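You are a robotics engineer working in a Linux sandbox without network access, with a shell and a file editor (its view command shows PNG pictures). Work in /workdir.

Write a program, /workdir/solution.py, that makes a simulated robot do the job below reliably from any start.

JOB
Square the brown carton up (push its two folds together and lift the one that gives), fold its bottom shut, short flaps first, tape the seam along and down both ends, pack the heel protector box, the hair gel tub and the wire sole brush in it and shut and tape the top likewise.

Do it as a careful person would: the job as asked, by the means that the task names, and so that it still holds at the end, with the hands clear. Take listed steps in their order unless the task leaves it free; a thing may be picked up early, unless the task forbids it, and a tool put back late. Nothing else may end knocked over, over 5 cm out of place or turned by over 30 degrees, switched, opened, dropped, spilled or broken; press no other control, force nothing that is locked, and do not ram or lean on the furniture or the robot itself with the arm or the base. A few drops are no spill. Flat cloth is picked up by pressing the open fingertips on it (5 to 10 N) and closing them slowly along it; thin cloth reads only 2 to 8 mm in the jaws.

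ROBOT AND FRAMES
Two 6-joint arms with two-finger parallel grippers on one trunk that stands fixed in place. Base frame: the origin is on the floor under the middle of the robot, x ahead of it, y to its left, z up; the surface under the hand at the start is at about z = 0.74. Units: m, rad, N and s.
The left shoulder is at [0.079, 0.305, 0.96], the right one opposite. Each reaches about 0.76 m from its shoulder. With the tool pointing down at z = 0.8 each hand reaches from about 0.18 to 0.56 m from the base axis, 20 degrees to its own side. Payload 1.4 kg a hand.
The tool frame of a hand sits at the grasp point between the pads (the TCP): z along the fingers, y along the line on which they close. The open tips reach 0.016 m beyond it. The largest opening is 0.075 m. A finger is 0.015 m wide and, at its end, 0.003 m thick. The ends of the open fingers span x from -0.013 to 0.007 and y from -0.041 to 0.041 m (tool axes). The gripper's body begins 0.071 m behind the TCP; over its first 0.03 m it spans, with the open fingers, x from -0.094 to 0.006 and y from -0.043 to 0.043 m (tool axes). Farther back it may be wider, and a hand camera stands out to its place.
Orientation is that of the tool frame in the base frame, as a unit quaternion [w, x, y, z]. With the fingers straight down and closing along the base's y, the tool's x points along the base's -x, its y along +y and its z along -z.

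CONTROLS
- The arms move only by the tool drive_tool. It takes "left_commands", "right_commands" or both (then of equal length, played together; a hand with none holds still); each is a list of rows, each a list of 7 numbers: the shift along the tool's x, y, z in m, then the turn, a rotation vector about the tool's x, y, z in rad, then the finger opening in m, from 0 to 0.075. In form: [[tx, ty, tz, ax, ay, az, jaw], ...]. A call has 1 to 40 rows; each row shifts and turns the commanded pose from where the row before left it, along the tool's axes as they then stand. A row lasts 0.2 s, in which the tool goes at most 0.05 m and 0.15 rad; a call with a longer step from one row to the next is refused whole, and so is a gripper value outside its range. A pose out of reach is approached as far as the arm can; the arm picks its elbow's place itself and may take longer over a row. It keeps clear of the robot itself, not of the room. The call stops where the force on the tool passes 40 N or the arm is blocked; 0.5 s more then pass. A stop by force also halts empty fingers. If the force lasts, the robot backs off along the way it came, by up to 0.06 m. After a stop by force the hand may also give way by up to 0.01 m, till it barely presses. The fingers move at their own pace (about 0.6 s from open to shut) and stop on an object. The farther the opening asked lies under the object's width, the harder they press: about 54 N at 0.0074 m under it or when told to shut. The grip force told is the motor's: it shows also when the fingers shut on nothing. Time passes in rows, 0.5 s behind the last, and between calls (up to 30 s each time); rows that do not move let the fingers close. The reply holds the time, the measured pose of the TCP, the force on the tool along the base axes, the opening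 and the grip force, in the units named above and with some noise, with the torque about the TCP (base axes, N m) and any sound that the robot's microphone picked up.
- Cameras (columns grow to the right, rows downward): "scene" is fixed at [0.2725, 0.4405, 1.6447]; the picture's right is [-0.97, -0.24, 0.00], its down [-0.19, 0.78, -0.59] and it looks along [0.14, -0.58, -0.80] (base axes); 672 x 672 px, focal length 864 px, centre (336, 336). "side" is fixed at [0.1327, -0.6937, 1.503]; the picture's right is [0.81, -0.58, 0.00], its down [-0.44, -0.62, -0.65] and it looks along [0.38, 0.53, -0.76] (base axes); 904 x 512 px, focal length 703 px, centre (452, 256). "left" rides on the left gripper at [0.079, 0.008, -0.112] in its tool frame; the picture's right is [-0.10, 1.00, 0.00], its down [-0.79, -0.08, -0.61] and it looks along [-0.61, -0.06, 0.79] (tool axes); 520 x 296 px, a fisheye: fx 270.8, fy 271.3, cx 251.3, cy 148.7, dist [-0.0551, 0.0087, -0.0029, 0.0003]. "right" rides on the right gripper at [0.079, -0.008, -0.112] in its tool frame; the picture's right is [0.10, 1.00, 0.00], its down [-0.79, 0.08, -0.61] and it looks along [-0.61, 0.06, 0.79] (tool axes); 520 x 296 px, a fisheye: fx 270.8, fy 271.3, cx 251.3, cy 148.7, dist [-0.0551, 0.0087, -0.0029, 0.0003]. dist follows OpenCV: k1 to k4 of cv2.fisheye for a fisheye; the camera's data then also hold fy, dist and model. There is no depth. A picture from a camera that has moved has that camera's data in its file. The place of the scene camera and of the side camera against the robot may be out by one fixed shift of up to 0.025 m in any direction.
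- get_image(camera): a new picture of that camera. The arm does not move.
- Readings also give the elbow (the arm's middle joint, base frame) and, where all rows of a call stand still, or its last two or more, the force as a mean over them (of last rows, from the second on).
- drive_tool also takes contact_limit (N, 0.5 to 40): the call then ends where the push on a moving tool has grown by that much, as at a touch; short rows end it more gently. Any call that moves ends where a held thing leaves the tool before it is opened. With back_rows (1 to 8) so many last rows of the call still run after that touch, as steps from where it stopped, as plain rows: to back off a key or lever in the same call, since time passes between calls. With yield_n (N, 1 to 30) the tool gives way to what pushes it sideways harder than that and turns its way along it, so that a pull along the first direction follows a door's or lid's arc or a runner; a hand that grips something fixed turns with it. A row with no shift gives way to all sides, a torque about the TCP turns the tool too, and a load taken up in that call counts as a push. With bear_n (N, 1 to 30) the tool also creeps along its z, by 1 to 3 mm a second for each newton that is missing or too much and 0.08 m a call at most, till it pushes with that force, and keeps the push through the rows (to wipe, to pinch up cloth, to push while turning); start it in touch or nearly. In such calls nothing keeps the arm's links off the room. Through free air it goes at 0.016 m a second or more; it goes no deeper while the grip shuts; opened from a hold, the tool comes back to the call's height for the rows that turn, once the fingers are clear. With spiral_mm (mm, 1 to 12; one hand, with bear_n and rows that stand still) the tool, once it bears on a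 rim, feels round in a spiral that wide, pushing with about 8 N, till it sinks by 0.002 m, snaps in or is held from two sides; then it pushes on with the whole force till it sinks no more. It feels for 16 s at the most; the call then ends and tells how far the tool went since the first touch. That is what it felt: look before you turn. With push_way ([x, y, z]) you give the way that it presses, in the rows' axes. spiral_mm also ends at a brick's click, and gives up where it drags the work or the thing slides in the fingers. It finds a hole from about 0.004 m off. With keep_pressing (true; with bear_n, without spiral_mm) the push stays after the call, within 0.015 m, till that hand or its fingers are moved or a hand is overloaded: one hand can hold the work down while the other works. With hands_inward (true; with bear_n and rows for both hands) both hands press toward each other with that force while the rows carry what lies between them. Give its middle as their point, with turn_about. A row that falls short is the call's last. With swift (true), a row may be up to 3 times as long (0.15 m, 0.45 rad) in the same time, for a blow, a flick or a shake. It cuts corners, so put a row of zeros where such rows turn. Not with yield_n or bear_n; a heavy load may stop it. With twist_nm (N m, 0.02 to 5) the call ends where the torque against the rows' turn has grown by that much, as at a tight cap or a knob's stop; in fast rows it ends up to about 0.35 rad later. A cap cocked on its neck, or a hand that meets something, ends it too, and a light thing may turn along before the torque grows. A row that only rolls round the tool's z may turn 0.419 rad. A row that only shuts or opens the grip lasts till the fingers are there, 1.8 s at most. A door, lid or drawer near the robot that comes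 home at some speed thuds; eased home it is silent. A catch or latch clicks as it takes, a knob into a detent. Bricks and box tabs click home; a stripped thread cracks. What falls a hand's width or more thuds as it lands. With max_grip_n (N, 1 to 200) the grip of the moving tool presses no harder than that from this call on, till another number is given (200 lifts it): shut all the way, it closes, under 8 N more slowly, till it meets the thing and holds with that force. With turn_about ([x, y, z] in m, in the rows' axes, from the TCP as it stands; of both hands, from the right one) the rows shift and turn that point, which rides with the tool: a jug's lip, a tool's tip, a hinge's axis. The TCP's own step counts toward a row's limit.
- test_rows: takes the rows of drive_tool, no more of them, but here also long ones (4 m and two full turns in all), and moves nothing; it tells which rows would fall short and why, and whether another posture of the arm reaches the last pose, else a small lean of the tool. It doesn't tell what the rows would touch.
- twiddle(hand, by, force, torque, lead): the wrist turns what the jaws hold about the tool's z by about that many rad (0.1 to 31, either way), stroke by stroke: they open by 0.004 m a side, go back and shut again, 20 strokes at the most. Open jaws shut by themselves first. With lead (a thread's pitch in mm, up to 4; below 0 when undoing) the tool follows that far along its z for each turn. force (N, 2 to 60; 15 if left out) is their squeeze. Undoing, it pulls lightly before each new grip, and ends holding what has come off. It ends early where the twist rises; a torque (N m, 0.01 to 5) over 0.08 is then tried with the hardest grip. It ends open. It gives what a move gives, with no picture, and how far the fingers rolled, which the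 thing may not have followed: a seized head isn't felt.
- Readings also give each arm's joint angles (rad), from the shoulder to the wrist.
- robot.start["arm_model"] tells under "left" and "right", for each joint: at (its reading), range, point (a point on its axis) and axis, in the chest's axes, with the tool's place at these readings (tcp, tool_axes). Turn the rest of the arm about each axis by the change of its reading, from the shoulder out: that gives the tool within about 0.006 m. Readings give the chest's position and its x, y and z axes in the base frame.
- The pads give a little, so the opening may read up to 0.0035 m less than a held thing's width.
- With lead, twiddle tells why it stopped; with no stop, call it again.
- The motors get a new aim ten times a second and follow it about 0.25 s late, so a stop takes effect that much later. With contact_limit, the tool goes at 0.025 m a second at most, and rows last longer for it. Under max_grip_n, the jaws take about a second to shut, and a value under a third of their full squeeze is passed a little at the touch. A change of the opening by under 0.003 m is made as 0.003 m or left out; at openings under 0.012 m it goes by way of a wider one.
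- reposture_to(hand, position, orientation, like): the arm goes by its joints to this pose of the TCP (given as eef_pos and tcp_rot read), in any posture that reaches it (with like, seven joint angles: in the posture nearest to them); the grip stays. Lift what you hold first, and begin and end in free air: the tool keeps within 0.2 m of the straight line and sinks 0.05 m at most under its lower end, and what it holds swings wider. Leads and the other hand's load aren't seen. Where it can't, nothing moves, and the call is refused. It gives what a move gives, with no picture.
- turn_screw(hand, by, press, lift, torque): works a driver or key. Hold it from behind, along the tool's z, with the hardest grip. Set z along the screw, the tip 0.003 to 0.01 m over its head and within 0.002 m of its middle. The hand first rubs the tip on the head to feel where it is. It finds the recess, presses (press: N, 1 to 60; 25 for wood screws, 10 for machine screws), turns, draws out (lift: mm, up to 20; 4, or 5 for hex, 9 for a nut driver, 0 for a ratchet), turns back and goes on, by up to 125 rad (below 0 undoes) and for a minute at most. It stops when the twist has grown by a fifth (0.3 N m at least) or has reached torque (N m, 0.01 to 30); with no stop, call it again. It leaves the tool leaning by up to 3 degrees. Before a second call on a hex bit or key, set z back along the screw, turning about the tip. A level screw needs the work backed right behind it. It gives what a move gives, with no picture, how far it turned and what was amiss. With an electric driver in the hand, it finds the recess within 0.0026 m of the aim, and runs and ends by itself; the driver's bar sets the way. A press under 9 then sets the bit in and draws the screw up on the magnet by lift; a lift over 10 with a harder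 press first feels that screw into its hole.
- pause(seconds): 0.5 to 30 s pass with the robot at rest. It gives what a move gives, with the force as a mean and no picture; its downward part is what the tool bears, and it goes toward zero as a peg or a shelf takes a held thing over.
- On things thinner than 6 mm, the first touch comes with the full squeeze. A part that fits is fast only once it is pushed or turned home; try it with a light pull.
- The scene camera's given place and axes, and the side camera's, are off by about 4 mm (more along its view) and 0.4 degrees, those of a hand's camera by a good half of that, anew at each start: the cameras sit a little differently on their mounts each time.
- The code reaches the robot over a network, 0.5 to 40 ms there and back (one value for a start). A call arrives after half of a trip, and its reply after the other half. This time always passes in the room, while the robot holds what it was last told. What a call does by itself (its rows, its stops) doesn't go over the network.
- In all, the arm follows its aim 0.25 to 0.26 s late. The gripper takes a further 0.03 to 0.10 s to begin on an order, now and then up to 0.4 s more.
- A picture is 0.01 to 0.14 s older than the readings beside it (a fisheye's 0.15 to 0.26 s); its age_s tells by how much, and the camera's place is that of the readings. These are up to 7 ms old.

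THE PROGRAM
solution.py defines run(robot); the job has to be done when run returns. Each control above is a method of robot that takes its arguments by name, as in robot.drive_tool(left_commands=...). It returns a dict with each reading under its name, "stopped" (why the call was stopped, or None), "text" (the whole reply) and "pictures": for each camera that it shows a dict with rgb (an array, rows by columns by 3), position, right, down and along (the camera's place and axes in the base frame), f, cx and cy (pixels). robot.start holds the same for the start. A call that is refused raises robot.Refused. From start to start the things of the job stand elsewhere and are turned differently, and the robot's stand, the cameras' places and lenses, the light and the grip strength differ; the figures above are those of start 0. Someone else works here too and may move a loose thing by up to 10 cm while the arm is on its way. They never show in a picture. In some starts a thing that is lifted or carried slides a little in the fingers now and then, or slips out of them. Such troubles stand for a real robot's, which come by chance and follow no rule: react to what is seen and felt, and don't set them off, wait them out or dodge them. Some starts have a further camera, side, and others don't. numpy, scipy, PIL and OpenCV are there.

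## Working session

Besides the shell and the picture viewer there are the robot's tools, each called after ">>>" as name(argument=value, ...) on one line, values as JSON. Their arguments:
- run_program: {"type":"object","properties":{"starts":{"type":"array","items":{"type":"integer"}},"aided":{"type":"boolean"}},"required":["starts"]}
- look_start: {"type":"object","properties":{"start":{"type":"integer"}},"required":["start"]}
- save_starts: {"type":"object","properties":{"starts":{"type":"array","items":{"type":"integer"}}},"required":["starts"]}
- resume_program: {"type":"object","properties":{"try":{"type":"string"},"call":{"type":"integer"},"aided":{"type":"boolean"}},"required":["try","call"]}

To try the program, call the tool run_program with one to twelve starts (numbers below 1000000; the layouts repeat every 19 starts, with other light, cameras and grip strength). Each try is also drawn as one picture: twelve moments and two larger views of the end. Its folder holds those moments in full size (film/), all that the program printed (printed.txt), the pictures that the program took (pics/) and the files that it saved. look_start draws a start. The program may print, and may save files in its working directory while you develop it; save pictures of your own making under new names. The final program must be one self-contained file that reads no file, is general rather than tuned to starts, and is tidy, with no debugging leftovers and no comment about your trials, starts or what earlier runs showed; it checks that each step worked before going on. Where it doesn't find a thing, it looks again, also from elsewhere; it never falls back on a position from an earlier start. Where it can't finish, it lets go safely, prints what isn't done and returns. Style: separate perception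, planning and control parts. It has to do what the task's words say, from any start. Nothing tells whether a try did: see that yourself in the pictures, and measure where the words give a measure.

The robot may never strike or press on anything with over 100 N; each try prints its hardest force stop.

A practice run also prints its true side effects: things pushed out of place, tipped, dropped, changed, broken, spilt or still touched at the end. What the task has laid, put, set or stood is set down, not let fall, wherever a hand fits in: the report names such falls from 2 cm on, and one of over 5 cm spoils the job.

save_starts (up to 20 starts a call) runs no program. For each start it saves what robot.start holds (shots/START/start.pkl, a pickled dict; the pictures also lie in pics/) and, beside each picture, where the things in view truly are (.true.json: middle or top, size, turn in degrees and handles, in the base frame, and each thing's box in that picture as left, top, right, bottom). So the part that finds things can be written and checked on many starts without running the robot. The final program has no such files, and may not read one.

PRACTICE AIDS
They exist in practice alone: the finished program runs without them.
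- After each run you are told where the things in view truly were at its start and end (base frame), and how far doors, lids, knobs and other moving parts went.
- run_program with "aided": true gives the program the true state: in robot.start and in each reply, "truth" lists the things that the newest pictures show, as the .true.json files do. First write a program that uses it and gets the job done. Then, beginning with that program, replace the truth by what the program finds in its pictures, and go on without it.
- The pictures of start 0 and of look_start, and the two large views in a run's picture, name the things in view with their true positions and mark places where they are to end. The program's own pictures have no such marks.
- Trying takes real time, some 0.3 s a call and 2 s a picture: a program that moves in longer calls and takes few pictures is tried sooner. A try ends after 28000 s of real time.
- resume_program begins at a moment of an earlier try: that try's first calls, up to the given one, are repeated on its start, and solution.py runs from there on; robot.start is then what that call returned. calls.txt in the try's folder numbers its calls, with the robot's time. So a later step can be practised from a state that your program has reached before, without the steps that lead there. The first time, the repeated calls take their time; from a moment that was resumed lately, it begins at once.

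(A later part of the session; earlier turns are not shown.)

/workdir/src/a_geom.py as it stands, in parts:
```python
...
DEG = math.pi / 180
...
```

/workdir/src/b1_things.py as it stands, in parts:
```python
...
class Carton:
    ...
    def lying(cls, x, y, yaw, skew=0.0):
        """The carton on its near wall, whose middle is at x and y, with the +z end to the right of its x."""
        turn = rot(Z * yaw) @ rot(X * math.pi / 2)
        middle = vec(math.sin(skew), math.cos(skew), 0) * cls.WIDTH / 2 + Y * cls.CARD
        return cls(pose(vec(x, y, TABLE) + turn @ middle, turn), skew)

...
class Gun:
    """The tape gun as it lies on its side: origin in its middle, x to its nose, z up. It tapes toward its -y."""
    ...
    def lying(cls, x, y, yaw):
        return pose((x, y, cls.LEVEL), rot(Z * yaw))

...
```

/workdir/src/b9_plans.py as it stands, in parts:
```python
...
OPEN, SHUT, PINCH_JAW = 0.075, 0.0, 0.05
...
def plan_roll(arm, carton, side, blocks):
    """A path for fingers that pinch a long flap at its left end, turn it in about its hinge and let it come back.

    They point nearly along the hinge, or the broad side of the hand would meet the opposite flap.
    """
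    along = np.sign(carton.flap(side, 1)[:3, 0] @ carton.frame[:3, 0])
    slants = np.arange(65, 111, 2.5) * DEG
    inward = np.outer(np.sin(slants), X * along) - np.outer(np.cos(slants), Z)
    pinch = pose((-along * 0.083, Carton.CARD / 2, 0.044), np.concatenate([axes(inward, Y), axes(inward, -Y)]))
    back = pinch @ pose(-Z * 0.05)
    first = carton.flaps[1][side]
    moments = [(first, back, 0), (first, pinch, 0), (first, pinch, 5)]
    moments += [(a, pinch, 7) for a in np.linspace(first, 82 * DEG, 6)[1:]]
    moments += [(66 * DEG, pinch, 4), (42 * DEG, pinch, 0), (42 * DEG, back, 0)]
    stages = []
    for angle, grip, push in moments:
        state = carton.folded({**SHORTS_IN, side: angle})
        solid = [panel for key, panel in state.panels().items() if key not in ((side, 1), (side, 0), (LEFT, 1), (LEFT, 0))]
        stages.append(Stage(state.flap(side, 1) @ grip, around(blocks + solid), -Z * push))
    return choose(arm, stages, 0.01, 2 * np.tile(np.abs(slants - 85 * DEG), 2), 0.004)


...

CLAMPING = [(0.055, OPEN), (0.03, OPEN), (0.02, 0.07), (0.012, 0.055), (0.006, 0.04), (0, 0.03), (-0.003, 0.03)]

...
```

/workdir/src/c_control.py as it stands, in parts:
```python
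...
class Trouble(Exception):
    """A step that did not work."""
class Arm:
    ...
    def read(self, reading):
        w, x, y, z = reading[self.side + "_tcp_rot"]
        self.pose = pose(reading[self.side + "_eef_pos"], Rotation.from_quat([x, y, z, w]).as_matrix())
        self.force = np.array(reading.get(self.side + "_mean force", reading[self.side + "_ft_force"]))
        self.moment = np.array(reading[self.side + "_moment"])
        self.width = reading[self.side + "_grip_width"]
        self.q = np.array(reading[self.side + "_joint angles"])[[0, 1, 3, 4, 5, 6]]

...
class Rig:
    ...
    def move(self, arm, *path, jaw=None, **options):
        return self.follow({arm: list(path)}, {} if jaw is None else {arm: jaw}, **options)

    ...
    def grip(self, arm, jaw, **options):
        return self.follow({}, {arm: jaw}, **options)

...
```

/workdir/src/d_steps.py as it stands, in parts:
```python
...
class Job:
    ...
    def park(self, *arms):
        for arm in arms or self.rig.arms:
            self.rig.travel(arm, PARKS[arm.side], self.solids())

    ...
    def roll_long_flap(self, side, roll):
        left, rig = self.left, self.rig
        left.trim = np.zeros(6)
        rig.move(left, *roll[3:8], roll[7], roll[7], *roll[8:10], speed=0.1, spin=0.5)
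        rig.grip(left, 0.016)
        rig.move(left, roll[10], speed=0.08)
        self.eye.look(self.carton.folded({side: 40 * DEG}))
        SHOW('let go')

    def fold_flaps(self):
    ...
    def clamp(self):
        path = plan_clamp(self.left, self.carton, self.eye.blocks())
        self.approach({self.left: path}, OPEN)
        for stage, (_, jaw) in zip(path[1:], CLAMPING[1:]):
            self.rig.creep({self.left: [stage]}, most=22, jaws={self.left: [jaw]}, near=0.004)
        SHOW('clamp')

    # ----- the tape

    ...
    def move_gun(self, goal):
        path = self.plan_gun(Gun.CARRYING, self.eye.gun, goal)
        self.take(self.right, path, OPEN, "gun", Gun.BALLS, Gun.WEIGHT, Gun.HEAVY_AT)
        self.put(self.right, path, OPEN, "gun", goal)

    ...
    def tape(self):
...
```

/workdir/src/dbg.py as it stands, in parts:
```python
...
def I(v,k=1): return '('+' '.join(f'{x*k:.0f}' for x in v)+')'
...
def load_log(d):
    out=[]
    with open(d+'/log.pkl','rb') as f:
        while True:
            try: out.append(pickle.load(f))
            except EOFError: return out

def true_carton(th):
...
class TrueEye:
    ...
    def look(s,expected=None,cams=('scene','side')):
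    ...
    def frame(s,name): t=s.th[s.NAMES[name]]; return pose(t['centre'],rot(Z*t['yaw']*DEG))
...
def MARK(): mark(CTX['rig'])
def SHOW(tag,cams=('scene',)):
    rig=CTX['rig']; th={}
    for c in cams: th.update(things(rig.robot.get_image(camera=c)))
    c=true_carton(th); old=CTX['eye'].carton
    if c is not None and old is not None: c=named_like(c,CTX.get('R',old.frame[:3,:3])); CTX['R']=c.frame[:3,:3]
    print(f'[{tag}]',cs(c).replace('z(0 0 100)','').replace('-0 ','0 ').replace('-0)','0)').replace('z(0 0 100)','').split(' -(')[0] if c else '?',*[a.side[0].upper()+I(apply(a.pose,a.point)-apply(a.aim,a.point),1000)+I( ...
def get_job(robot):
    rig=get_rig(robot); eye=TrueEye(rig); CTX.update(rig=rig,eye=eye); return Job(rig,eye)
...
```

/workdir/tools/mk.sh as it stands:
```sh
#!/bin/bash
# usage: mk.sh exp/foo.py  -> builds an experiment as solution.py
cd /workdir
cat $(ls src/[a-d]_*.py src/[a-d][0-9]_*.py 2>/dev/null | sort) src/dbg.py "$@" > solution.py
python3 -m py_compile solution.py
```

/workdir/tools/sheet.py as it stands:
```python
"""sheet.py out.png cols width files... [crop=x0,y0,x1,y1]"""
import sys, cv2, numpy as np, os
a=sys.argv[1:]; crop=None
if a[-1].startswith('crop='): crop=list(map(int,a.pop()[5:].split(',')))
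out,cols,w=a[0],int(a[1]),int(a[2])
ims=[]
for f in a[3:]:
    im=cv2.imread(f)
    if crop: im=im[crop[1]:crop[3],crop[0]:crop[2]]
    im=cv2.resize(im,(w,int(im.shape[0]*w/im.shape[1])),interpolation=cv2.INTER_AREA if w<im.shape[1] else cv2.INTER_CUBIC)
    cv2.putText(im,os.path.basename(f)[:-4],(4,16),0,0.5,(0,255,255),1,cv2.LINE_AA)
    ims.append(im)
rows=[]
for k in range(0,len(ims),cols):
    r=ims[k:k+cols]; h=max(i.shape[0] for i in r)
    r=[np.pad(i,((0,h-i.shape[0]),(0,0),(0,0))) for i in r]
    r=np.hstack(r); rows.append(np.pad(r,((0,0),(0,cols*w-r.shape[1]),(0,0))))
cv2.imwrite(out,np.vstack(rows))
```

```bash
cd /workdir && cat src/a_geom.py src/b8_space.py src/b0_camera.py; cat exp/j2.py; cat exp/s1.py
```

```text
import math

import cv2
import numpy as np
from scipy import ndimage, optimize
from scipy.spatial.transform import Rotation

# =============================================================================
# Geometry
# =============================================================================

X, Y, Z = np.eye(3)
DEG = math.pi / 180


def vec(*v):
    return np.array(v, float)


def unit(v):
    v = np.asarray(v, float)
    return v / np.linalg.norm(v, axis=-1, keepdims=True)


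def wrap(a):
    return (a + math.pi) % (2 * math.pi) - math.pi


def rot(turn):
    """The matrix of a rotation vector, or a stack of them."""
    turn = np.asarray(turn, float)
    if turn.ndim == 1:
        return cv2.Rodrigues(turn)[0]
    return Rotation.from_rotvec(turn.reshape(-1, 3)).as_matrix().reshape(*turn.shape, 3)


def rotvec(R):
    return Rotation.from_matrix(R).as_rotvec()


def pose(p=(0, 0, 0), R=np.eye(3)):
    p = np.asarray(p, float)
    T = np.zeros(np.broadcast_shapes(p.shape[:-1], R.shape[:-2]) + (4, 4))
    T[..., :3, :3], T[..., :3, 3], T[..., 3, 3] = R, p, 1
    return T


def inverse(T):
    R = np.swapaxes(T[..., :3, :3], -1, -2)
    return pose(-(R @ T[..., :3, 3:])[..., 0], R)


def apply(T, points):
    """Points moved by a pose; a stack of poses gives a stack of results."""
    points = np.asarray(points, float)
    shift = T[..., :3, 3] if points.ndim == 1 else T[..., None, :3, 3]
    return points @ np.swapaxes(T[..., :3, :3], -1, -2) + shift


def shifted(T, shift):
    return pose(T[..., :3, 3] + shift, T[..., :3, :3])


def turn_about(point, turn):
    R = rot(turn)
    return pose(point - R @ point, R)


def blend(A, B, s):
    turn = rotvec(A[:3, :3].T @ B[:3, :3])
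    return pose((1 - s) * A[:3, 3] + s * B[:3, 3], A[:3, :3] @ rot(s * turn))


def gap(A, B):
    """Distance and angle between two poses."""
    return (float(np.linalg.norm(A[:3, 3] - B[:3, 3])),
            float(np.linalg.norm(rotvec(A[:3, :3].T @ B[:3, :3]))))


def yaw_of(T):
    return math.atan2(T[1, 0], T[0, 0])


def axes(z, y):
    """Tool axes with the fingers along z, closing along y as nearly as can be."""
    z = unit(z)
    x = unit(np.cross(y, z))
    return np.stack(np.broadcast_arrays(x, np.cross(z, x), z), -1)


def hand(yaw=0.0, pitch=0.0, lean=0.0):
    """Fingers down, facing yaw; then their tips swung forward (pitch) and to the left (lean)."""
    return rot(Z * yaw) @ rot(X * lean) @ rot(-Y * pitch) @ np.diag([-1.0, 1.0, -1.0])


class Kinematics:
    """Closed-form model of one arm, with the measures that the robot tells."""

    def __init__(self, model, chest):
        used = [0, 1, 3, 4, 5, 6]
        self.at = np.array(model["at"])[used]
        self.limits = np.array(model["range"])[used]
        self.points = np.array(model["point"])[used] + chest
        self.axes = np.array([unit(a) for a in np.array(model["axis"])[used]])
        self.twists = np.zeros((6, 4, 4))
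        self.twists[:, :3, :3] = np.cross(np.eye(3), self.axes[:, None])
        self.twists[:, :3, 3] = np.cross(self.points, self.axes)
        self.home = pose(np.array(model["tcp"]) + chest,
                         Rotation.from_matrix(np.array(model["tool_axes"]).T).as_matrix())
        base, shoulder, elbow, wrist, _, roll = self.points
        along = self.home[:3, 2]
        centre = roll + along * ((self.points[4] - roll) @ along)
        self.centre = apply(inverse(self.home), centre)
        self.base = base
        self.shoulder = (np.linalg.norm((shoulder - base)[:2]), shoulder[2])
        self.links = [np.linalg.norm(b - a) for a, b in ((shoulder, elbow), (elbow, wrist), (wrist, centre))]
        self.signs, self.zero = np.ones(6), np.zeros(6)
        angles = self._angles(self.home)[0]
        for i in range(6):
            moved = self.forward(self.at + 0.05 * np.eye(6)[i])
            self.signs[i] = np.sign(self._angles(moved)[0][i] - angles[i])
        self.zero = self.at - self.signs * angles

    def frames(self, q):
        """The rigid motion of every link away from the posture of the model."""
        turns = (q - self.at)[..., None, None]
        steps = np.eye(4) + np.sin(turns) * self.twists + (1 - np.cos(turns)) * (self.twists @ self.twists)
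        for i in range(1, 6):
            steps[..., i, :, :] = steps[..., i - 1, :, :] @ steps[..., i, :, :]
        return steps

    def forward(self, q):
        return self.frames(q)[..., -1, :, :] @ self.home

    def jacobian(self, q, point):
        """Six columns: how a point on the tool shifts (top) and the tool turns (bottom) with each joint."""
        frames = self.frames(q)
        axis = (frames[..., :3, :3] @ self.axes[:, :, None])[..., 0]
        on_axis = (frames[..., :3, :3] @ self.points[:, :, None])[..., 0] + frames[..., :3, 3]
        return np.swapaxes(np.concatenate([np.cross(axis, point[..., None, :] - on_axis), axis], -1), -1, -2)

    def _angles(self, T):
        """Angles of the links in the arm's plane, and how much stretch is left (m)."""
        centre = apply(T, self.centre) - self.base * vec(1, 1, 0)
        heading = np.arctan2(centre[..., 1], centre[..., 0])
        local = rot(-heading[..., None] * Z) @ T[..., :3, :3]
        x, z = local[..., 0], local[..., 2]
        third = np.arctan2(z[..., 0], z[..., 2]) % (2 * math.pi)
        swing = np.arcsin(np.clip(z[..., 1], -1, 1))
        normal = np.cos(third)[..., None] * X - np.sin(third)[..., None] * Z
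        roll = np.arctan2((np.cross(normal, x) * z).sum(-1), (normal * x).sum(-1))
        a, b, c = self.links
        r = np.hypot(centre[..., 0], centre[..., 1]) - self.shoulder[0] - c * np.sin(third)
        h = centre[..., 2] - self.shoulder[1] - c * np.cos(third)
        d = np.hypot(r, h)
        bend = np.arccos(np.clip((d * d - a * a - b * b) / (2 * a * b), -1, 1))
        first = np.arctan2(r, h) - np.arctan2(b * np.sin(bend), a + b * np.cos(bend))
        return np.stack([heading, first, bend, wrap(third - first - bend), swing, roll], -1), a + b - d

    def joints(self, T):
        return self.zero + self.signs * self._angles(T)[0]

    def slack(self, q):
        """How far (rad) a posture is from the nearest joint limit, or from a straight elbow."""
        return np.minimum(np.minimum(q - self.limits[:, 0], self.limits[:, 1] - q).min(-1), q[..., 2] - 0.3)

    def margin(self, T):
        """The slack at a tool pose; below 0 the pose is out of reach."""
        angles, stretch = self._angles(T)
        return np.minimum(self.slack(self.zero + self.signs * angles), 50 * stretch - 0.1)


# =============================================================================
# Planning: the room that the arms need
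# =============================================================================

class Body:
    """The links and the hand of one arm as balls: rows of x, y, z and radius."""

    UPRIGHT = vec(0, 0, math.pi / 2, 0, math.pi / 2, 0)
    # Link, and the ball's place ahead of and above the shoulder in the upright posture.
    LINKS = [(0, -0.02, -0.055, 0.06), (0, 0, 0, 0.05), (1, 0, 0.09, 0.04), (1, 0, 0.18, 0.04), (1, 0, 0.264, 0.052), (2, 0.05, 0.315, 0.048),
             (2, 0.11, 0.324, 0.036), (2, 0.155, 0.324, 0.036), (2, 0.2, 0.324, 0.036), (2, 0.245, 0.324, 0.046),
             (3, 0.315, 0.372, 0.038), (4, 0.319, 0.324, 0.038)]
    PALM = ([(-0.044, 0, -0.128, 0.033), (0.08, 0, -0.114, 0.018), (0.045, 0, -0.12, 0.008), (0.015, 0, -0.125, 0.008)]
            + [(x, y, -0.084, 0.019) for x in (-0.077, -0.044, -0.011) for y in (-0.026, 0, 0.026)]
            + [(-0.088, y, -0.076, 0.009) for y in (-0.037, -0.012, 0.012, 0.037)])
    FINGER = np.array([(-0.003, 0.002, 0.011, 0.005), (-0.0035, 0.0025, 0.0055, 0.006), (-0.004, 0.003, 0.0, 0.007),
                       (-0.006, 0.004, -0.0075, 0.008), (-0.008, 0.005, -0.015, 0.009), (-0.0085, 0.006, -0.024, 0.01),
                       (-0.009, 0.007, -0.033, 0.011), (-0.026, 0.007, -0.036, 0.011), (-0.0105, 0.008, -0.045, 0.012),
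                       (-0.012, 0.009, -0.056, 0.013), (-0.04, 0.009, -0.056, 0.013), (-0.068, 0.009, -0.06, 0.013)])
    FIXED = 2  # so many of the first balls stay where they are
    ENDS = 14  # so many of the last balls are the slim ends of the two fingers
    GUARD = vec(*[0.008] * 10, 0.026, 0.01)  # the robot keeps its links so much farther from the other arm

    def __init__(self, kin):
        self.kin = kin
        back = [inverse(T) for T in kin.frames(self.UPRIGHT)]
        shoulder = apply(inverse(back[0]), kin.points[1])
        self.owner = [link[0] for link in self.LINKS]
        self.centres = np.array([(*apply(back[i], shoulder + vec(x, 0, z)), 1) for i, x, z, _ in self.LINKS])
        self.radii = [link[3] for link in self.LINKS]

    def hand(self, jaw):
        fingers = np.stack([(self.FINGER + vec(0, jaw / 2, 0, 0)) * vec(1, s, 1, 1) for s in (1, -1)], 1)
        return np.vstack([self.PALM, fingers[::-1].reshape(-1, 4)])

    def balls(self, q, held):
        """The arm's balls in a posture, followed by those that ride on the tool."""
        frames = self.kin.frames(q)
        links = (frames[..., self.owner, :, :] @ self.centres[:, :, None])[..., 0]
        links[..., 3] = self.radii
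        return np.concatenate([links, placed(frames[..., -1, :, :] @ self.kin.home, held)], -2)


def placed(T, balls):
    balls = np.asarray(balls, float).reshape(-1, 4)
    centres = apply(T, balls[:, :3])
    return np.concatenate([centres, np.broadcast_to(balls[:, 3:], centres.shape[:-1] + (1,))], -1)


def guarded(balls):
    """An arm's balls as large as the other arm has to take them."""
    balls = balls.copy()
    balls[..., :len(Body.GUARD), 3] += Body.GUARD
    return balls


def apart(a, b):
    """The least distance between two sets of balls."""
    p, q = a[..., :3], b[..., :3]
    squares = (p * p).sum(-1)[..., None] + (q * q).sum(-1)[..., None, :] - 2 * p @ np.swapaxes(q, -1, -2)
    return (np.sqrt(np.maximum(squares, 0)) - a[..., :, None, 3] - b[..., None, :, 3]).min((-1, -2))


class Obstacles:
    """Blocks to keep clear of, blocks that the fingertips may touch, and perhaps the other arm's balls."""

    ARM_GAP = 0.006

    def __init__(self, blocks, balls=None, touched=()):
        self.count = len(blocks)
        blocks = [*blocks, *touched]
        back = inverse(np.array([b.frame for b in blocks]))
        self.turns, self.shifts = back[:, :3, :3].reshape(-1, 3).T, back[:, :3, 3].ravel()
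        self.halves = np.array([b.half for b in blocks]).ravel()
        self.balls = balls

    def distances(self, balls):
        """Rows for the balls, columns for the blocks."""
        d = np.abs(balls[..., :3] @ self.turns + self.shifts) - self.halves
        x, y, z = d[..., 0::3], d[..., 1::3], d[..., 2::3]
        outside = np.sqrt(np.maximum(x, 0) ** 2 + np.maximum(y, 0) ** 2 + np.maximum(z, 0) ** 2)
        d = outside + np.minimum(np.maximum(np.maximum(x, y), z), 0) - balls[..., 3:]
        d[..., -Body.ENDS:, self.count:] = np.inf
        return d

    def room(self, balls):
        room = self.distances(balls[..., Body.FIXED:, :]).min((-1, -2))
        return room if self.balls is None else np.minimum(room, apart(guarded(balls), self.balls) - self.ARM_GAP)


def find_route(body, held, obstacles, start, goal, wanted=0.03):
    """Postures that lead from one posture to another with room to spare, or None."""
    kin = body.kin
    low, high = np.minimum(kin.limits[:, 0] + 0.1, np.minimum(start, goal)), np.maximum(kin.limits[:, 1] - 0.1, np.maximum(start, goal))
    low[2] = min(0.5, start[2], goal[2])
    weights = vec(0.45, 0.45, 0.35, 0.2, 0.17, 0.08)
    ends = [(q, obstacles.room(body.balls(q, held)) - 0.002) for q in (start, goal)]
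    rng = np.random.default_rng(0)

    def length(a, b):
        return np.linalg.norm((a - b) * weights, axis=-1)

    def fits(q):
        need = min(wanted, *(room + 0.15 * length(q, end) for end, room in ends))
        balls = body.balls(q, held)
        return obstacles.room(balls) >= need and np.linalg.norm(balls[len(body.LINKS) - 1, :2] - kin.base[:2]) > 0.1

    def clear(a, b):
        count = math.ceil(length(a, b) / 0.012)
        return all(fits(a + (b - a) * k / count) for k in rng.permutation(count) + 1)

    def chain(tree, i):
        return [] if i is None else chain(tree, tree[1][i]) + [tree[0][i]]

    if clear(start, goal):
        return [start, goal]
    trees = [([start], [None]), ([goal], [None])]
    for attempt in range(1500):
        (nodes, parents), (others, _) = trees[attempt % 2], trees[1 - attempt % 2]
        spread = 0.25 + attempt / 1000
        target = np.clip(start + rng.uniform(-0.1, 1.1) * (goal - start) + rng.normal(0, spread, 6), low, high)
        near = int(length(np.array(nodes), target).argmin())
        q = nodes[near] + (target - nodes[near]) * min(1.0, rng.uniform(0.04, 0.2) / max(length(nodes[near], target), 1e-9))
        if not clear(nodes[near], q):
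            continue
        nodes.append(q)
        parents.append(near)
        meet = int(length(np.array(others), q).argmin())
        if clear(q, others[meet]):
            i, j = (len(nodes) - 1, meet) if attempt % 2 == 0 else (meet, len(nodes) - 1)
            route = chain(trees[0], i) + chain(trees[1], j)[::-1]
            break
    else:
        return None
    for _ in range(40):
        i, j = sorted(rng.integers(0, len(route) - 1, 2))
        a, b = (route[k] + rng.uniform() * (route[k + 1] - route[k]) for k in (i, j))
        if i < j and clear(a, b):
            route = route[:i + 1] + [a, b] + route[j + 1:]
    short = [0]
    while short[-1] < len(route) - 1:
        short.append(next(k for k in range(len(route) - 1, short[-1], -1)
                          if k == short[-1] + 1 or clear(route[short[-1]], route[k])))
    return [route[k] for k in short]


# =============================================================================
# Perception
# =============================================================================

class View:
    """One picture with the camera that took it."""

    def __init__(self, picture, name=""):
        self.name = name
        self.rgb = np.ascontiguousarray(picture["rgb"])
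        self.height, self.width = self.rgb.shape[:2]
        turn = np.column_stack([picture["right"], picture["down"], picture["along"]])
        self.pose = pose(picture["position"], Rotation.from_matrix(turn).as_matrix())
        self.focal = vec(picture["f"], picture.get("fy", picture["f"]))
        self.centre = vec(picture["cx"], picture["cy"]) - 0.5
        self.dist = np.array(picture["dist"]) if picture.get("model") == "fisheye" else None

    @property
    def place(self):
        return self.pose[:3, 3]

    def _bent(self, angle):
        a2 = angle * angle
        k = self.dist
        return angle * (1 + a2 * (k[0] + a2 * (k[1] + a2 * (k[2] + a2 * k[3]))))

    def project(self, points):
        p = (np.asarray(points, float) - self.place) @ self.pose[:3, :3]
        if self.dist is None:
            return p[..., :2] / np.maximum(p[..., 2:], 1e-6) * self.focal + self.centre
        r = np.maximum(np.linalg.norm(p[..., :2], axis=-1, keepdims=True), 1e-9)
        angle = np.minimum(np.arctan2(r, p[..., 2:]), 1.7)
        return p[..., :2] / r * self._bent(angle) * self.focal + self.centre

    def rays(self, pixels):
        d = (np.asarray(pixels, float) - self.centre) / self.focal
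        if self.dist is None:
            p = np.concatenate([d, np.ones_like(d[..., :1])], -1)
            p /= np.linalg.norm(p, axis=-1, keepdims=True)
        else:
            r = np.maximum(np.linalg.norm(d, axis=-1, keepdims=True), 1e-9)
            angle = r.copy()
            for _ in range(8):
                angle = angle + (r - self._bent(angle))
            p = np.concatenate([d / r * np.sin(angle), np.cos(angle)], -1)
        return p @ self.pose[:3, :3].T

    def on_level(self, pixels, z):
        """Where the pixels' rays meet the level plane at that height."""
        d = self.rays(pixels)
        return self.place + d * ((z - self.place[2]) / np.minimum(d[..., 2:], -1e-6))

    def inside(self, pixels, border=0):
        return ((pixels[..., 0] >= border) & (pixels[..., 0] <= self.width - 1 - border)
                & (pixels[..., 1] >= border) & (pixels[..., 1] <= self.height - 1 - border))

    def sample(self, image, points):
        """The image's values at a two-dimensional array of points in space."""
        pixels = np.clip(self.project(points), -9, 4000).astype(np.float32)
        return cv2.remap(image, pixels[..., 0], pixels[..., 1], cv2.INTER_LINEAR)
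def run(robot):
    j=get_job(robot); c=j.eye.look()
    try:
        j.park(j.right); j.carry([c.standing(0.44,-0.22,-56*DEG)]); MARK()
        j.fold_flaps(); j.park(j.right); j.eye.look(); j.move_gun(Gun.lying(0.39,-0.62,30*DEG)); MARK(); j.tape(); j.park(); j.eye.look(); MARK()
    except Trouble as e: print('TROUBLE',e)
def go(rig,eye,paths,jaw):
    for a,p in paths.items(): rig.travel(a,p[0][0],[TABLE_TOP]+eye.blocks()+list(eye.carton.panels().values()),jaw=jaw)
    for a in paths: rig.settle(a)
def cut(paths,i,j=None): return {a:p[i:j] for a,p in paths.items()}
def run(robot):
    rig=get_rig(robot); L,R=rig.arms; eye=TrueEye(rig); c=eye.look(); print(cs(c))
    p=plan_squeeze(L,R,c,eye.blocks(),0.005,33*DEG); print(L.note,R.note); rig.follow({},{L:SHUT,R:0.005}); go(rig,eye,p,None)
    def show(tag):
        c=eye.look(('scene',)); print(tag,f'open {90-c.skew/DEG:.0f} tilt {c.frame[2,0]/DEG:.0f} AB {np.linalg.norm(apply(L.pose,TIP)-apply(R.pose,TIP))*1000:.0f} L',I(apply(L.pose,TIP)-apply(L.aim,TIP),1000),I(L.force),'R',I(apply(R.pose,TIP)-apply(R.aim,TIP),1000),I(R.force),I(c.foot[:2],1000),round(c.foot[2]/DEG))
    for i in range(1,15): rig.follow(cut(p,i,i+1),speed=0.06); show(i)
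    if eye.carton.skew>60*DEG: return
    mark(rig)
    rig.move(R,p[R][15]); rig.move(L,(L.aim,NO_FORCE),shifted(p[L][0][0],-c.frame[:3,0]*0.06+Z*0.03),speed=0.1); show('L off')
    for s in p[R][16:]: rig.move(R,s,speed=0.06); show('o')
    rig.move(R,shifted(R.aim,Z*0.04+c.frame[:3,0]*0.02)); rig.rest(3); show('end'); mark(rig)
```

```bash
cd /workdir && grep MARK runs/067_start0/printed.txt; ls runs | tail -14; cat > exp/j3.py <<'EOF'
def run(robot):
    j=get_job(robot); c=j.eye.look()
    try:
        j.fold_flaps(); j.eye.look(); MARK(); j.move_gun(Gun.lying(0.39,-0.62,30*DEG)); MARK(); j.tape(); j.park(); j.eye.look(); MARK()
    except Trouble as e: print('TROUBLE',e)
EOF
tools/mk.sh exp/j3.py; cat tools/lib.py; cat tools/layouts.py
```

```text
MARK  t 144.9 call 155
MARK  t 152.9 call 165
MARK  t 189.8 call 200
MARK  t 198.1 call 210
MARK  t 208.9 call 223
MARK  t 230.4 call 245
MARK  t 267.5 call 277
MARK  t 300.4 call 303
MARK  t 352.4 call 340
054_start0
055_start0
056_start0
057_start0
058_start0
059_start0
060_start0
061_start0
062_start0
063_start0
064_start0
065_start0
066_start1
067_start0
import glob as _g
for _f in sorted(_g.glob('/workdir/src/[a-d]*_*.py'))+['/workdir/src/dbg.py']:
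    exec(compile(open(_f).read(),_f,'exec'))
def start(i): return pickle.load(open(f'/workdir/shots/{i}/start.pkl','rb'))
_s=start(0)
KIN={s:Kinematics(_s['arm_model'][s],np.array(_s['chest position'])) for s in SIDES}
BODY={s:Body(KIN[s]) for s in SIDES}
exec(open('/workdir/tools/lib.py').read())
import glob
def truth(i):
    th={}
    for f in sorted(glob.glob(f'/workdir/shots/{i}/pics/*.true.json')):
        d=json.load(open(f)); d=d.get('things',d) if isinstance(d,dict) else d
        th.update({t['name']:t for t in d})
    return th
if __name__=='__main__':
    S=300; tiles=[]
    for i in range(19):
        th=truth(i); im=np.full((230,400,3),255,np.uint8)
        px=lambda p:(int(150-p[1]*S+0),int(225-(p[0]-0.2)*S))
        def rect(c,s,yaw,col):
            R=rot(Z*yaw*DEG)[:2,:2]; P=[px(np.array(c[:2])+R@(np.array(k)*s[:2]/2)) for k in ((1,1),(1,-1),(-1,-1),(-1,1))]
            cv2.polylines(im,[np.array(P)],True,col,1,cv2.LINE_AA)
        for x in (0.25,0.4,0.6): cv2.line(im,px((x,0.5)),px((x,-0.9)),(220,220,220))
        for y in (0.3,0,-0.3): cv2.line(im,px((0.2,y)),px((0.9,y)),(220,220,220))
        for n,t in th.items():
            if n=='brown carton':
                F=flat_frame(th); rect(apply(F,[0.065,0,0]),np.array([0.33,0.228]),t['yaw'],(0,90,160)); cv2.circle(im,px(apply(F,[0,-0.08,0])),3,(0,90,160),-1)
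            elif not n.startswith('brown') and 'size' in t: rect(t['centre'],np.array(t['size']),t['yaw'],(0,0,200) if 'gun' in n else (0,0,0))
        cv2.putText(im,str(i),(4,16),0,0.6,(0,0,0),1); cv2.rectangle(im,(0,0),(399,229),(0,0,0)); tiles.append(im)
        if i<2: print([(n,t.get('size')) for n,t in th.items() if not n.startswith('brown')])
    tiles.append(tiles[0]*0)
    cv2.imwrite('/workdir/tmp/a.png',np.vstack([np.hstack(tiles[k:k+4]) for k in range(0,20,4)]))
```

>>> resume_program(try="067_start0", call=155, aided=true)

```text
start 0: the program ran to its end; ended at 324 s after 165 calls; force stops 0; side effects: goods board was pushed out of place; carton right is still touched; carton left is still touched; tape gun is still touched; picture: runs/068_start0/film.png
truly, at the start (base frame, m): brown carton middle [0.43, -0.27, 0.742], turned -58.0 degrees; heel protector box middle [0.326, 0.103, 0.764], turned -165.0 degrees; brown carton inside top [0.394, -0.292, 0.808], turned -58.0 degrees; hair gel tub middle [0.406, 0.044, 0.766], turned -168.0 degrees; wire sole brush middle [0.383, -0.042, 0.761], turned -171.0 degrees; brown carton front bottom flap middle [0.361, -0.312, 0.742], turned to 0.0 degrees (shut 90.0, open 0.0); brown carton left bottom flap middle [0.346, -0.28, 0.748], turned to 0.0 degrees (shut 90.0, open 0.0); brown carton back bottom flap middle [0.429, -0.423, 0.75], turned to 0.0 degrees (shut 90.0, open 0.0); brown carton left wall middle [0.412, -0.24, 0.748], turned to 2.0 degrees (shut 90.0, open 0.0); brown carton back wall middle [0.498, -0.381, 0.75], turned to 178.0 degrees (shut 90.0, open 0.0); brown carton left top flap middle [0.478, -0.199, 0.748], turned to 0.0 degrees (shut 90.0, open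 0.0); brown carton front top flap middle [0.499, -0.227, 0.742], turned to 0.0 degrees (shut 90.0, open 0.0); brown carton back top flap middle [0.567, -0.338, 0.75], turned to 0.0 degrees (shut 90.0, open 0.0); red tape gun middle [0.46, -0.673, 0.769], turned 5.0 degrees; goods board middle [0.366, 0.038, 0.744], turned -168.0 degrees; carton leaflet middle [0.785, -0.317, 0.873], turned -107.0 degrees
truly, at the end (base frame, m): brown carton middle [0.262, -0.084, 0.86], turned -8.0 degrees; heel protector box middle [0.32, 0.165, 0.764], turned 179.0 degrees; brown carton inside top [0.263, -0.019, 0.905], turned -8.0 degrees; hair gel tub middle [0.38, 0.088, 0.766], turned 173.0 degrees; wire sole brush middle [0.341, 0.061, 0.761], turned 165.0 degrees; red tape gun middle [0.325, -0.129, 1.062], turned -30.0 degrees; brown carton right wall middle [0.366, -0.03, 0.879], turned to 92.9 degrees (shut 90.0, open 0.0); brown carton right top flap middle [0.379, -0.028, 0.803], turned to 0.0 degrees (shut 90.0, open 0.0); brown carton front bottom flap middle [0.249, -0.089, 0.94], turned to -4.3 degrees (shut 90.0, open 0.0); brown carton right bottom flap middle [0.326, -0.029, 0.923], turned to 79.9 degrees (shut 90.0, open 0.0); brown carton front top flap middle [0.275, -0.08, 0.78], turned to 1.1 degrees (shut 90.0, open 0.0); brown carton back bottom flap middle [0.257, 0.029, 0.94], turned to 33.2 degrees (shut 90.0, open 0.0); brown carton left bottom flap middle [0.193, -0.008, 0.896], turned to 91.4 degrees (shut 90.0, open 0.0); brown carton back top flap middle [0.284, 0.051, 0.786], turned to 2.5 degrees (shut 90.0, open 0.0); brown carton back wall middle [0.272, 0.049, 0.866], turned to 87.1 degrees (shut 90.0, open 0.0); goods board middle [0.34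, 0.092, 0.744], turned 175.0 degrees
truly, parts that move: brown carton front bottom flap turns from 90 (shut) to 0 (open) degrees: 0 at the start, -20.5 to 41 on the way, -4.3 at the end; brown carton left bottom flap turns from 90 (shut) to 0 (open) degrees: 0 at the start, 0 to 91.9 on the way, 91.4 at the end; brown carton back bottom flap turns from 90 (shut) to 0 (open) degrees: 0 at the start, -1.4 to 44.5 on the way, 33.2 at the end; brown carton left wall turns from 90 (shut) to 0 (open) degrees: 2 at the start, 2 to 92.9 on the way, 92.9 at the end; brown carton back wall turns from 90 (shut) to 0 (open) degrees: 178 at the start, 87.1 to 178 on the way, 87.1 at the end; brown carton left top flap turns from 90 (shut) to 0 (open) degrees: 0 at the start, 0 to 3.6 on the way, 3.1 at the end; brown carton front top flap turns from 90 (shut) to 0 (open) degrees: 0 at the start, -1.1 to 1.4 on the way, 1.1 at the end; brown carton back top flap turns from 90 (shut) to 0 (open) degrees: 0 at the start, -2.3 to 5.8 on the way, 2.5 at the end
resume at [144.9      0.4748  -0.1487   0.9808   0.2398  -0.5484   0.9996] nearest 0.0002999999999999855
[pinch] c(443 -219 854) yaw-54 z(-1 0 100) sk3 +(17 1 92 -2) L(-2 2 -5)(1 0 6) R(0 2 -0)(-1 1 0)
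MARK  t 152.3 call 166
(0.51, 0.0113, 0.0113)
[tucked] c(443 -212 854) yaw-52  sk-3 +(98 1 92 -3) L(1 0 -5)(-3 4 8) R(2 2 3)(1 -1 4)
[let go] c(444 -214 854) yaw-53  sk-3 +(103 1 92 37) L(-2 -2 -5)(0 -2 -4) R(-2 4 -1)(0 -1 4)
[trapped] c(437 -212 854) yaw-52  sk3 +(81 1 92 36) L(-2 -2 -5)(0 -1 -0) R(-0 1 -0)(0 -2 1)
MARK  t 179.9 call 191
[pinch] c(440 -212 854) yaw-51  sk3 +(81 2 92 35) L(0 2 4)(-1 1 6) R(-0 1 -0)(0 -1 1)
MARK  t 187.0 call 200
[let go] c(439 -214 854) yaw-50  sk-1 +(84 38 92 28) L(-1 -1 -4)(2 -3 -1) R(-0 1 -0)(0 0 -0)
MARK  t 195.9 call 209
took gun 0.0218 (-58 23 21)
set gun (1 5 0) -1 tilt 0
MARK  t 211.8 call 226
took gun 0.0218 (47 -23 10)
[clamp] c(404 -235 854) yaw-50  sk0 +(84 36 92 28) L(3 -3 8)(-3 7 13) R(-0 3 -8)(0 -1 -5)
MARK  t 249.4 call 259
held off (-5 -4 1) (1 2 0)
(-0 1 2)(9 3 -4) (-2 2 2)(9 1 -2)   <row 1 (left hand): the held thing left the tool>(0 0 0)(-0 -1 -4) (-59 14 15)(5 2 -2) (15 2 -1)(-6 -1 -8) (11 0 2)(3 -0 -3) (1 -2 1)(3 1 -3) (-6 -4 -20)(5 1 -1) (2 1 -21)(2 0 -3) (14 2 -7)(3 0 -1)   <right hand out of reach, approached as far as the arm can: row 1 (row 1: the arm would meet the other arm; short by 0.004 m and 0.017 rad)>(0 0 0)(6 -1 -5) (-43 -31 -43)(2 -2 -6) (-26 -18 -25)(-0 -1 -2) (-32 2 0)(6 -1 -4) (-39 16 31)(5 5 3) (-34 3 29)(3 2 0) (-32 5 48)(9 1 -5) (-19 2 56)(7 6 8) (-27 21 61)(10 10 3) [over] c(263 -40 906) yaw-21 z(-55 25 80) sk-2 +(84 34 91 16) L(1 2 -1)(2 -0 0) R(-1 34 61)(14 -1 3)
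MARK  t 298.2 call 301
(0.29, 0.0183, 0.0201)
(-19 5 50)(6 8 4) (-16 3 56)(4 10 7) (-14 6 65)(8 9 8) [down] c(267 -43 896) yaw-22 z(-46 18 87) sk-3 +(84 34 91 1) L(25 -0 6)(10 -3 17) R(-4 15 65)(12 -0 8)
(-6 9 52)(9 8 -1) (-21 9 30)(6 2 -4) (-26 15 27)(2 -1 -6) (-30 20 30)(5 -4 -9) (-34 25 27)(2 -5 -6) TROUBLE the tape is not cut
```

```bash
cd /workdir && cat > tmp/t.py <<'EOF'
exec(open('/workdir/tools/lib.py').read())
L=load_log('runs/068_start0')
for l in L:
    if 190<l['t']<252:
        c=true_carton(l['truth']) if l['truth'] else None
        print(l['t'], I(c.frame[:3,3],1000) if c else None, 'L',I(l['left']['pose'][:3,3],1000),I(l['left']['F']),round(l['left']['w'],3),'R',I(l['right']['pose'][:3,3],1000),I(l['right']['F']))
EOF
python3 tmp/t.py; ls runs/068_start0 runs/068_start0/pics | head -80
```

```text
192.5 (441 -216 854) L (416 -129 939) (1 -1 -0) 0.003 R (240 -549 1000) (0 -1 -1)
193.5 (441 -216 854) L (416 -129 938) (1 -1 0) 0.016 R (240 -549 1000) (1 -1 0)
194.8 (439 -214 854) L (384 -90 936) (2 -3 -1) 0.016 R (240 -549 1000) (0 0 -0)
198.4 (439 -214 854) L (384 -90 935) (0 -2 -1) 0.016 R (371 -698 836) (-6 8 0)
199.2 (439 -214 854) L (384 -90 935) (1 -1 -1) 0.016 R (376 -699 835) (-1 1 -1)
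200.7 (439 -214 854) L (384 -90 935) (1 -1 -2) 0.016 R (400 -695 769) (-2 2 0)
201.8 (439 -214 854) L (384 -90 935) (1 -1 -1) 0.016 R (401 -698 768) (1 -2 0)
203.1 (439 -214 854) L (384 -90 935) (1 -0 -1) 0.016 R (399 -693 800) (-5 7 -5)
204.5 (439 -214 854) L (384 -90 935) (1 -1 -2) 0.016 R (340 -663 804) (-4 6 -5)
205.2 (439 -214 854) L (384 -90 935) (1 -0 -2) 0.016 R (344 -668 810) (2 -2 -5)
206.5 (439 -214 854) L (384 -90 935) (0 -1 -1) 0.016 R (345 -670 775) (1 -2 -4)
207.4 (439 -214 854) L (384 -90 935) (0 -1 -1) 0.016 R (344 -668 768) (-1 1 -1)
208.7 (439 -214 854) L (384 -90 935) (1 -2 -1) 0.016 R (345 -667 769) (-0 1 -1)
209.4 (439 -214 854) L (384 -90 935) (1 -0 -1) 0.016 R (345 -667 769) (-0 1 -1)
210.8 (439 -214 854) L (384 -90 935) (1 -1 -1) 0.016 R (324 -678 834) (-4 6 -1)
217.6 (439 -214 854) L (384 -90 935) (1 -1 0) 0.016 R (341 -662 837) (3 -5 -0)
218.3 (439 -214 854) L (384 -90 935) (-0 -1 -1) 0.016 R (341 -661 835) (-1 3 0)
219.8 (439 -214 854) L (384 -90 935) (1 -1 -0) 0.016 R (356 -655 768) (-1 2 2)
220.6 (439 -214 854) L (384 -90 935) (0 -0 -1) 0.016 R (357 -654 767) (-0 0 0)
221.7 (439 -214 854) L (384 -90 935) (1 -1 -1) 0.016 R (358 -654 766) (-1 2 1)
223.0 (439 -214 854) L (384 -90 935) (0 -1 -1) 0.016 R (356 -652 799) (5 -8 -7)
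226.3 (434 -215 854) L (400 -166 978) (-6 8 -3) 0.075 R (357 -651 799) (0 -0 -5)
227.0 (433 -216 854) L (399 -167 976) (-3 6 -1) 0.075 R (357 -651 799) (0 -0 -5)
228.1 (426 -218 854) L (399 -166 946) (1 -2 1) 0.075 R (357 -651 799) (0 -1 -4)
228.8 (426 -218 854) L (399 -166 946) (3 -4 0) 0.075 R (357 -651 799) (0 0 -5)
229.5 (426 -218 854) L (400 -166 950) (6 -9 2) 0.075 R (357 -651 799) (1 -1 -5)
230.8 (426 -218 854) L (399 -166 943) (-2 1 -0) 0.07 R (357 -651 799) (1 -1 -4)
231.5 (422 -224 854) L (402 -168 940) (2 -4 3) 0.055 R (357 -651 799) (0 -1 -5)
232.3 (422 -224 854) L (403 -167 940) (4 -7 4) 0.055 R (357 -651 799) (-0 -1 -5)
233.0 (422 -224 854) L (401 -168 938) (0 1 3) 0.055 R (357 -651 799) (-0 -2 -5)
234.2 (419 -229 854) L (403 -167 936) (1 1 2) 0.04 R (357 -651 799) (1 -1 -5)
235.0 (419 -229 854) L (403 -167 934) (-0 2 3) 0.04 R (357 -651 799) (1 -0 -5)
235.7 (419 -229 854) L (404 -167 932) (2 -2 5) 0.04 R (357 -651 799) (1 -2 -6)
236.5 (404 -235 854) L (403 -168 930) (-4 4 6) 0.03 R (357 -651 799) (2 -1 -5)
237.2 (404 -235 854) L (403 -168 930) (-1 2 7) 0.03 R (357 -651 799) (0 -0 -5)
238.1 (404 -235 854) L (403 -168 928) (-5 7 8) 0.03 R (357 -651 799) (1 -1 -4)
238.8 (404 -235 854) L (403 -168 928) (1 0 13) 0.03 R (357 -651 799) (0 -3 -5)
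239.6 (404 -235 854) L (403 -168 927) (-2 5 14) 0.03 R (357 -651 799) (0 -1 -4)
240.5 (404 -235 854) L (402 -168 926) (-3 7 13) 0.03 R (357 -651 799) (0 -1 -5)
246.9 (404 -236 854) L (402 -168 926) (-1 4 14) 0.03 R (517 -368 1038) (4 -2 -4)
247.7 (404 -236 854) L (402 -168 926) (-2 4 14) 0.03 R (518 -366 1042) (6 -5 -2)
248.4 (404 -236 854) L (402 -168 926) (-2 4 13) 0.03 R (519 -365 1042) (0 -1 -5)
250.5 (404 -236 854) L (402 -168 926) (-2 4 14) 0.03 R (504 -342 1043) (8 -5 -4)
runs/068_start0:
calls.txt
film
film.png
log.pkl
pics
printed.txt
solution.py

runs/068_start0/pics:
186_scene.json
186_scene.png
187_side.json
187_side.png
193_scene.json
193_scene.png
194_side.json
194_side.png
195_scene.json
195_scene.png
210_scene.json
210_scene.png
214_scene.json
214_scene.png
215_side.json
215_side.png
216_scene.json
216_scene.png
219_scene.json
219_scene.png
220_side.json
220_side.png
221_scene.json
221_scene.png
228_scene.json
228_scene.png
229_side.json
229_side.png
230_scene.json
230_scene.png
235_scene.json
235_scene.png
236_side.json
236_side.png
237_scene.json
237_scene.png
238_scene.json
238_scene.png
239_side.json
239_side.png
245_scene.json
245_scene.png
246_side.json
246_side.png
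255_scene.json
255_scene.png
256_side.json
256_side.png
263_scene.json
263_scene.png
264_side.json
264_side.png
285_scene.json
285_scene.png
286_scene.json
286_scene.png
287_side.json
287_side.png
292_scene.json
292_scene.png
293_side.json
293_side.png
335_scene.json
335_scene.png
351_scene.json
351_scene.png
```

```bash
cd /workdir && python3 - <<'EOF'
import re
p='src/b9_plans.py'; s=open(p).read()
s=s.replace("moments += [(66 * DEG, pinch, 4), (42 * DEG, pinch, 0), (42 * DEG, back, 0)]","moments += [(72 * DEG, pinch, 4), (58 * DEG, pinch, 1), (58 * DEG, back, 0)]")
s=s.replace("CLAMPING = [(0.055, OPEN), (0.03, OPEN),","CLAMPING = [(0.075, OPEN), (0.03, OPEN),")
open(p,'w').write(s)
p='src/d_steps.py'; s=open(p).read()
s=s.replace("""        rig.grip(left, 0.016)
        rig.move(left, roll[10], speed=0.08)""","""        SHOW('back')
        rig.grip(left, 0.016)
        rig.move(left, roll[10], speed=0.08)""")
s=s.replace("""        SHOW('clamp')
""","""        SHOW('clamp')
        if min(self.eye.look().flaps[1]) < 1.3: raise Trouble('clamp')
""")
open(p,'w').write(s)
EOF
tools/mk.sh exp/j3.py
```

```text
(no output)
```

>>> resume_program(try="067_start0", call=155, aided=true)

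```text
start 0: the program ran to its end; ended at 331 s after 163 calls; force stops 0; side effects: none; picture: runs/069_start0/film.png
truly, at the start (base frame, m): brown carton middle [0.43, -0.27, 0.742], turned -58.0 degrees; heel protector box middle [0.326, 0.103, 0.764], turned -165.0 degrees; brown carton inside top [0.394, -0.292, 0.808], turned -58.0 degrees; hair gel tub middle [0.406, 0.044, 0.766], turned -168.0 degrees; wire sole brush middle [0.383, -0.042, 0.761], turned -171.0 degrees; brown carton front bottom flap middle [0.361, -0.312, 0.742], turned to 0.0 degrees (shut 90.0, open 0.0); brown carton left bottom flap middle [0.346, -0.28, 0.748], turned to 0.0 degrees (shut 90.0, open 0.0); brown carton back bottom flap middle [0.429, -0.423, 0.75], turned to 0.0 degrees (shut 90.0, open 0.0); brown carton left wall middle [0.412, -0.24, 0.748], turned to 2.0 degrees (shut 90.0, open 0.0); brown carton back wall middle [0.498, -0.381, 0.75], turned to 178.0 degrees (shut 90.0, open 0.0); brown carton left top flap middle [0.478, -0.199, 0.748], turned to 0.0 degrees (shut 90.0, open 0.0); brown carton front top flap middle [0.499, -0.227, 0.742], turned to 0.0 degrees (shut 90.0, open 0.0); brown carton back top flap middle [0.567, -0.338, 0.75], turned to 0.0 degrees (shut 90.0, open 0.0); red tape gun middle [0.46, -0.673, 0.769], turned 5.0 degrees; goods board middle [0.366, 0.038, 0.744], turned -168.0 degrees; carton leaflet middle [0.785, -0.317, 0.873], turned -107.0 degrees
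truly, at the end (base frame, m): brown carton middle [0.405, -0.233, 0.854], turned -34.0 degrees; heel protector box middle [0.326, 0.103, 0.764], turned -165.0 degrees; brown carton inside top [0.442, -0.177, 0.896], turned -34.0 degrees; hair gel tub middle [0.406, 0.044, 0.766], turned -168.0 degrees; wire sole brush middle [0.379, -0.013, 0.761], turned -175.0 degrees; red tape gun middle [0.389, -0.613, 0.769], turned 30.0 degrees; brown carton front bottom flap middle [0.423, -0.205, 0.902], turned to 90.3 degrees (shut 90.0, open 0.0); brown carton front top flap middle [0.405, -0.233, 0.773], turned to 0.3 degrees (shut 90.0, open 0.0); brown carton right bottom flap middle [0.499, -0.215, 0.898], turned to 90.0 degrees (shut 90.0, open 0.0); brown carton left bottom flap middle [0.385, -0.139, 0.897], turned to 91.5 degrees (shut 90.0, open 0.0); brown carton right wall middle [0.527, -0.233, 0.854], turned to 89.9 degrees (shut 90.0, open 0.0)
truly, parts that move: brown carton front bottom flap turns from 90 (shut) to 0 (open) degrees: 0 at the start, -2.9 to 90.4 on the way, 90.3 at the end; brown carton left bottom flap turns from 90 (shut) to 0 (open) degrees: 0 at the start, 0 to 91.9 on the way, 91.5 at the end; brown carton back bottom flap turns from 90 (shut) to 0 (open) degrees: 0 at the start, 0 to 90.4 on the way, 90.4 at the end; brown carton left wall turns from 90 (shut) to 0 (open) degrees: 2 at the start, 2 to 92.8 on the way, 89.9 at the end; brown carton back wall turns from 90 (shut) to 0 (open) degrees: 178 at the start, 87.2 to 178 on the way, 90.1 at the end; brown carton left top flap turns from 90 (shut) to 0 (open) degrees: 0 at the start, 0 to 1.3 on the way, 1.2 at the end; brown carton front top flap turns from 90 (shut) to 0 (open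) degrees: 0 at the start, -0.7 to 1.4 on the way, 0.3 at the end; brown carton back top flap turns from 90 (shut) to 0 (open) degrees: 0 at the start, -0.3 to 1.4 on the way, 1.1 at the end
resume at [144.9      0.4748  -0.1487   0.9808   0.2398  -0.5484   0.9996] nearest 0.0002999999999999855
[pinch] c(442 -220 855) yaw-54 z(-1 -1 100) sk3 +(17 1 92 -2) L(-2 1 -1)(-1 -0 7) R(-0 2 -0)(-0 0 0)
MARK  t 153.1 call 167
(0.51, 0.0113, 0.0113)
[tucked] c(442 -211 854) yaw-53  sk-3 +(102 1 92 -3) L(0 0 -2)(-3 4 8) R(-2 5 -0)(-0 -3 2)
[back] c(444 -215 854) yaw-53  sk-3 +(102 1 92 57) L(-0 -0 1)(-0 0 -1) R(-4 12 -2)(1 -2 3)
[let go] c(438 -207 854) yaw-56  sk3 +(102 1 92 38) L(-3 -2 -1)(1 1 0) R(-7 20 -2)(0 -1 4)
[trapped] c(436 -208 854) yaw-57  sk3 +(81 1 92 36) L(-3 -2 -1)(1 -0 -1) R(1 1 -1)(4 -4 3)
MARK  t 180.5 call 193
[pinch] c(440 -207 854) yaw-55  sk3 +(81 2 92 35) L(1 2 3)(1 -1 5) R(0 1 -1)(0 -0 1)
MARK  t 187.9 call 202
[back] c(441 -212 854) yaw-55  sk-1 +(87 60 92 28) L(-2 -2 -0)(2 -2 1) R(0 1 -1)(0 -1 1)
[let go] c(438 -181 854) yaw-37  sk0 +(84 39 92 29) L(1 -2 5)(3 -3 -2) R(0 1 -1)(1 0 1)
MARK  t 196.4 call 212
took gun 0.0218 (-60 25 19)
set gun (-1 6 0) 0 tilt 0
MARK  t 214.7 call 232
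took gun 0.0218 (48 -22 10)
[clamp] c(439 -180 854) yaw-36  sk0 +(90 89 92 90) L(2 -1 2)(-3 2 11) R(0 1 -8)(0 -0 -4)
MARK  t 249.7 call 262
held off (-4 -3 1) (1 1 0)
(0 1 -3)(8 2 -3) (-2 0 -1)(3 -1 -5)   <rip>(-2 -0 -5)(5 1 -8)   <rip>(-2 -3 -1)(4 0 -6) (-12 -2 3)(6 2 -1) (-1 3 2)(2 0 -3) (-0 1 1)(3 2 -2)   <rip>(-1 -3 -2)(3 0 2) (1 -3 -3)(2 -1 5)   <rip>(2 1 -3)(1 1 3)   <rip>(-2 -0 -3)(3 1 4)   <rip>(-4 -0 -2)(0 -2 1)   <rip>(-2 -0 -2)(2 0 3)   <rip, rip>(-3 -1 -5)(1 0 5)   <rip>(-2 -1 -7)(3 1 6)   <rip>(3 2 -1)(4 -2 -1) (-3 2 -3)(1 2 -6) (-2 2 -1)(4 -3 -4) (-3 1 1)(-1 -0 -3) [over] c(439 -180 854) yaw-36  sk0 +(90 90 92 90) L(-1 0 -2)(1 0 0) R(-1 3 1)(-1 0 -3)
MARK  t 282.9 call 288
(0.31, 0.0204, 0.0321)
  <rip>(3 -3 -0)(-4 2 -8) (3 -0 2)(-4 0 -0)   <rip>(3 1 1)(-4 -1 -1) [down] c(447 -184 854) yaw-34  sk0 +(90 90 92 90) L(3 -1 -3)(-2 0 13) R(3 -1 1)(-4 1 -0)
(0 1 -4)(-3 2 -5) (2 -3 -1)(-5 4 -4)   <snap>(3 -0 -1)(-0 0 -10) [cut] c(442 -177 854) yaw-34  sk0 +(90 90 92 90) L(1 -1 -1)(4 1 1) R(-3 -2 -5)(1 -2 -3)
set gun (0 1 0) 0 tilt 0
MARK  t 331.1 call 318
```

```bash
cd /workdir && ls runs/069_start0/pics/*.png | tail -32 | tr '\n' ' '; cd runs/069_start0/pics; python3 ../../../tools/sheet.py /workdir/tmp/a.png 2 500 $(ls *_scene.png | tail -1) $(ls *_side.png | tail -1)
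```

```text
runs/069_start0/pics/222_scene.png runs/069_start0/pics/223_side.png runs/069_start0/pics/224_scene.png runs/069_start0/pics/231_scene.png runs/069_start0/pics/232_side.png runs/069_start0/pics/233_scene.png runs/069_start0/pics/236_scene.png runs/069_start0/pics/239_scene.png runs/069_start0/pics/240_side.png runs/069_start0/pics/241_scene.png runs/069_start0/pics/242_scene.png runs/069_start0/pics/243_side.png runs/069_start0/pics/251_scene.png runs/069_start0/pics/252_side.png runs/069_start0/pics/262_scene.png runs/069_start0/pics/263_side.png runs/069_start0/pics/269_scene.png runs/069_start0/pics/270_side.png runs/069_start0/pics/288_scene.png runs/069_start0/pics/289_scene.png runs/069_start0/pics/290_side.png runs/069_start0/pics/291_scene.png runs/069_start0/pics/292_side.png runs/069_start0/pics/296_scene.png runs/069_start0/pics/297_side.png runs/069_start0/pics/322_scene.png runs/069_start0/pics/330_scene.png runs/069_start0/pics/337_scene.png runs/069_start0/pics/348_scene.png runs/069_start0/pics/349_side.png runs/069_start0/pics/352_scene.png runs/069_start0/pics/353_side.png 
```

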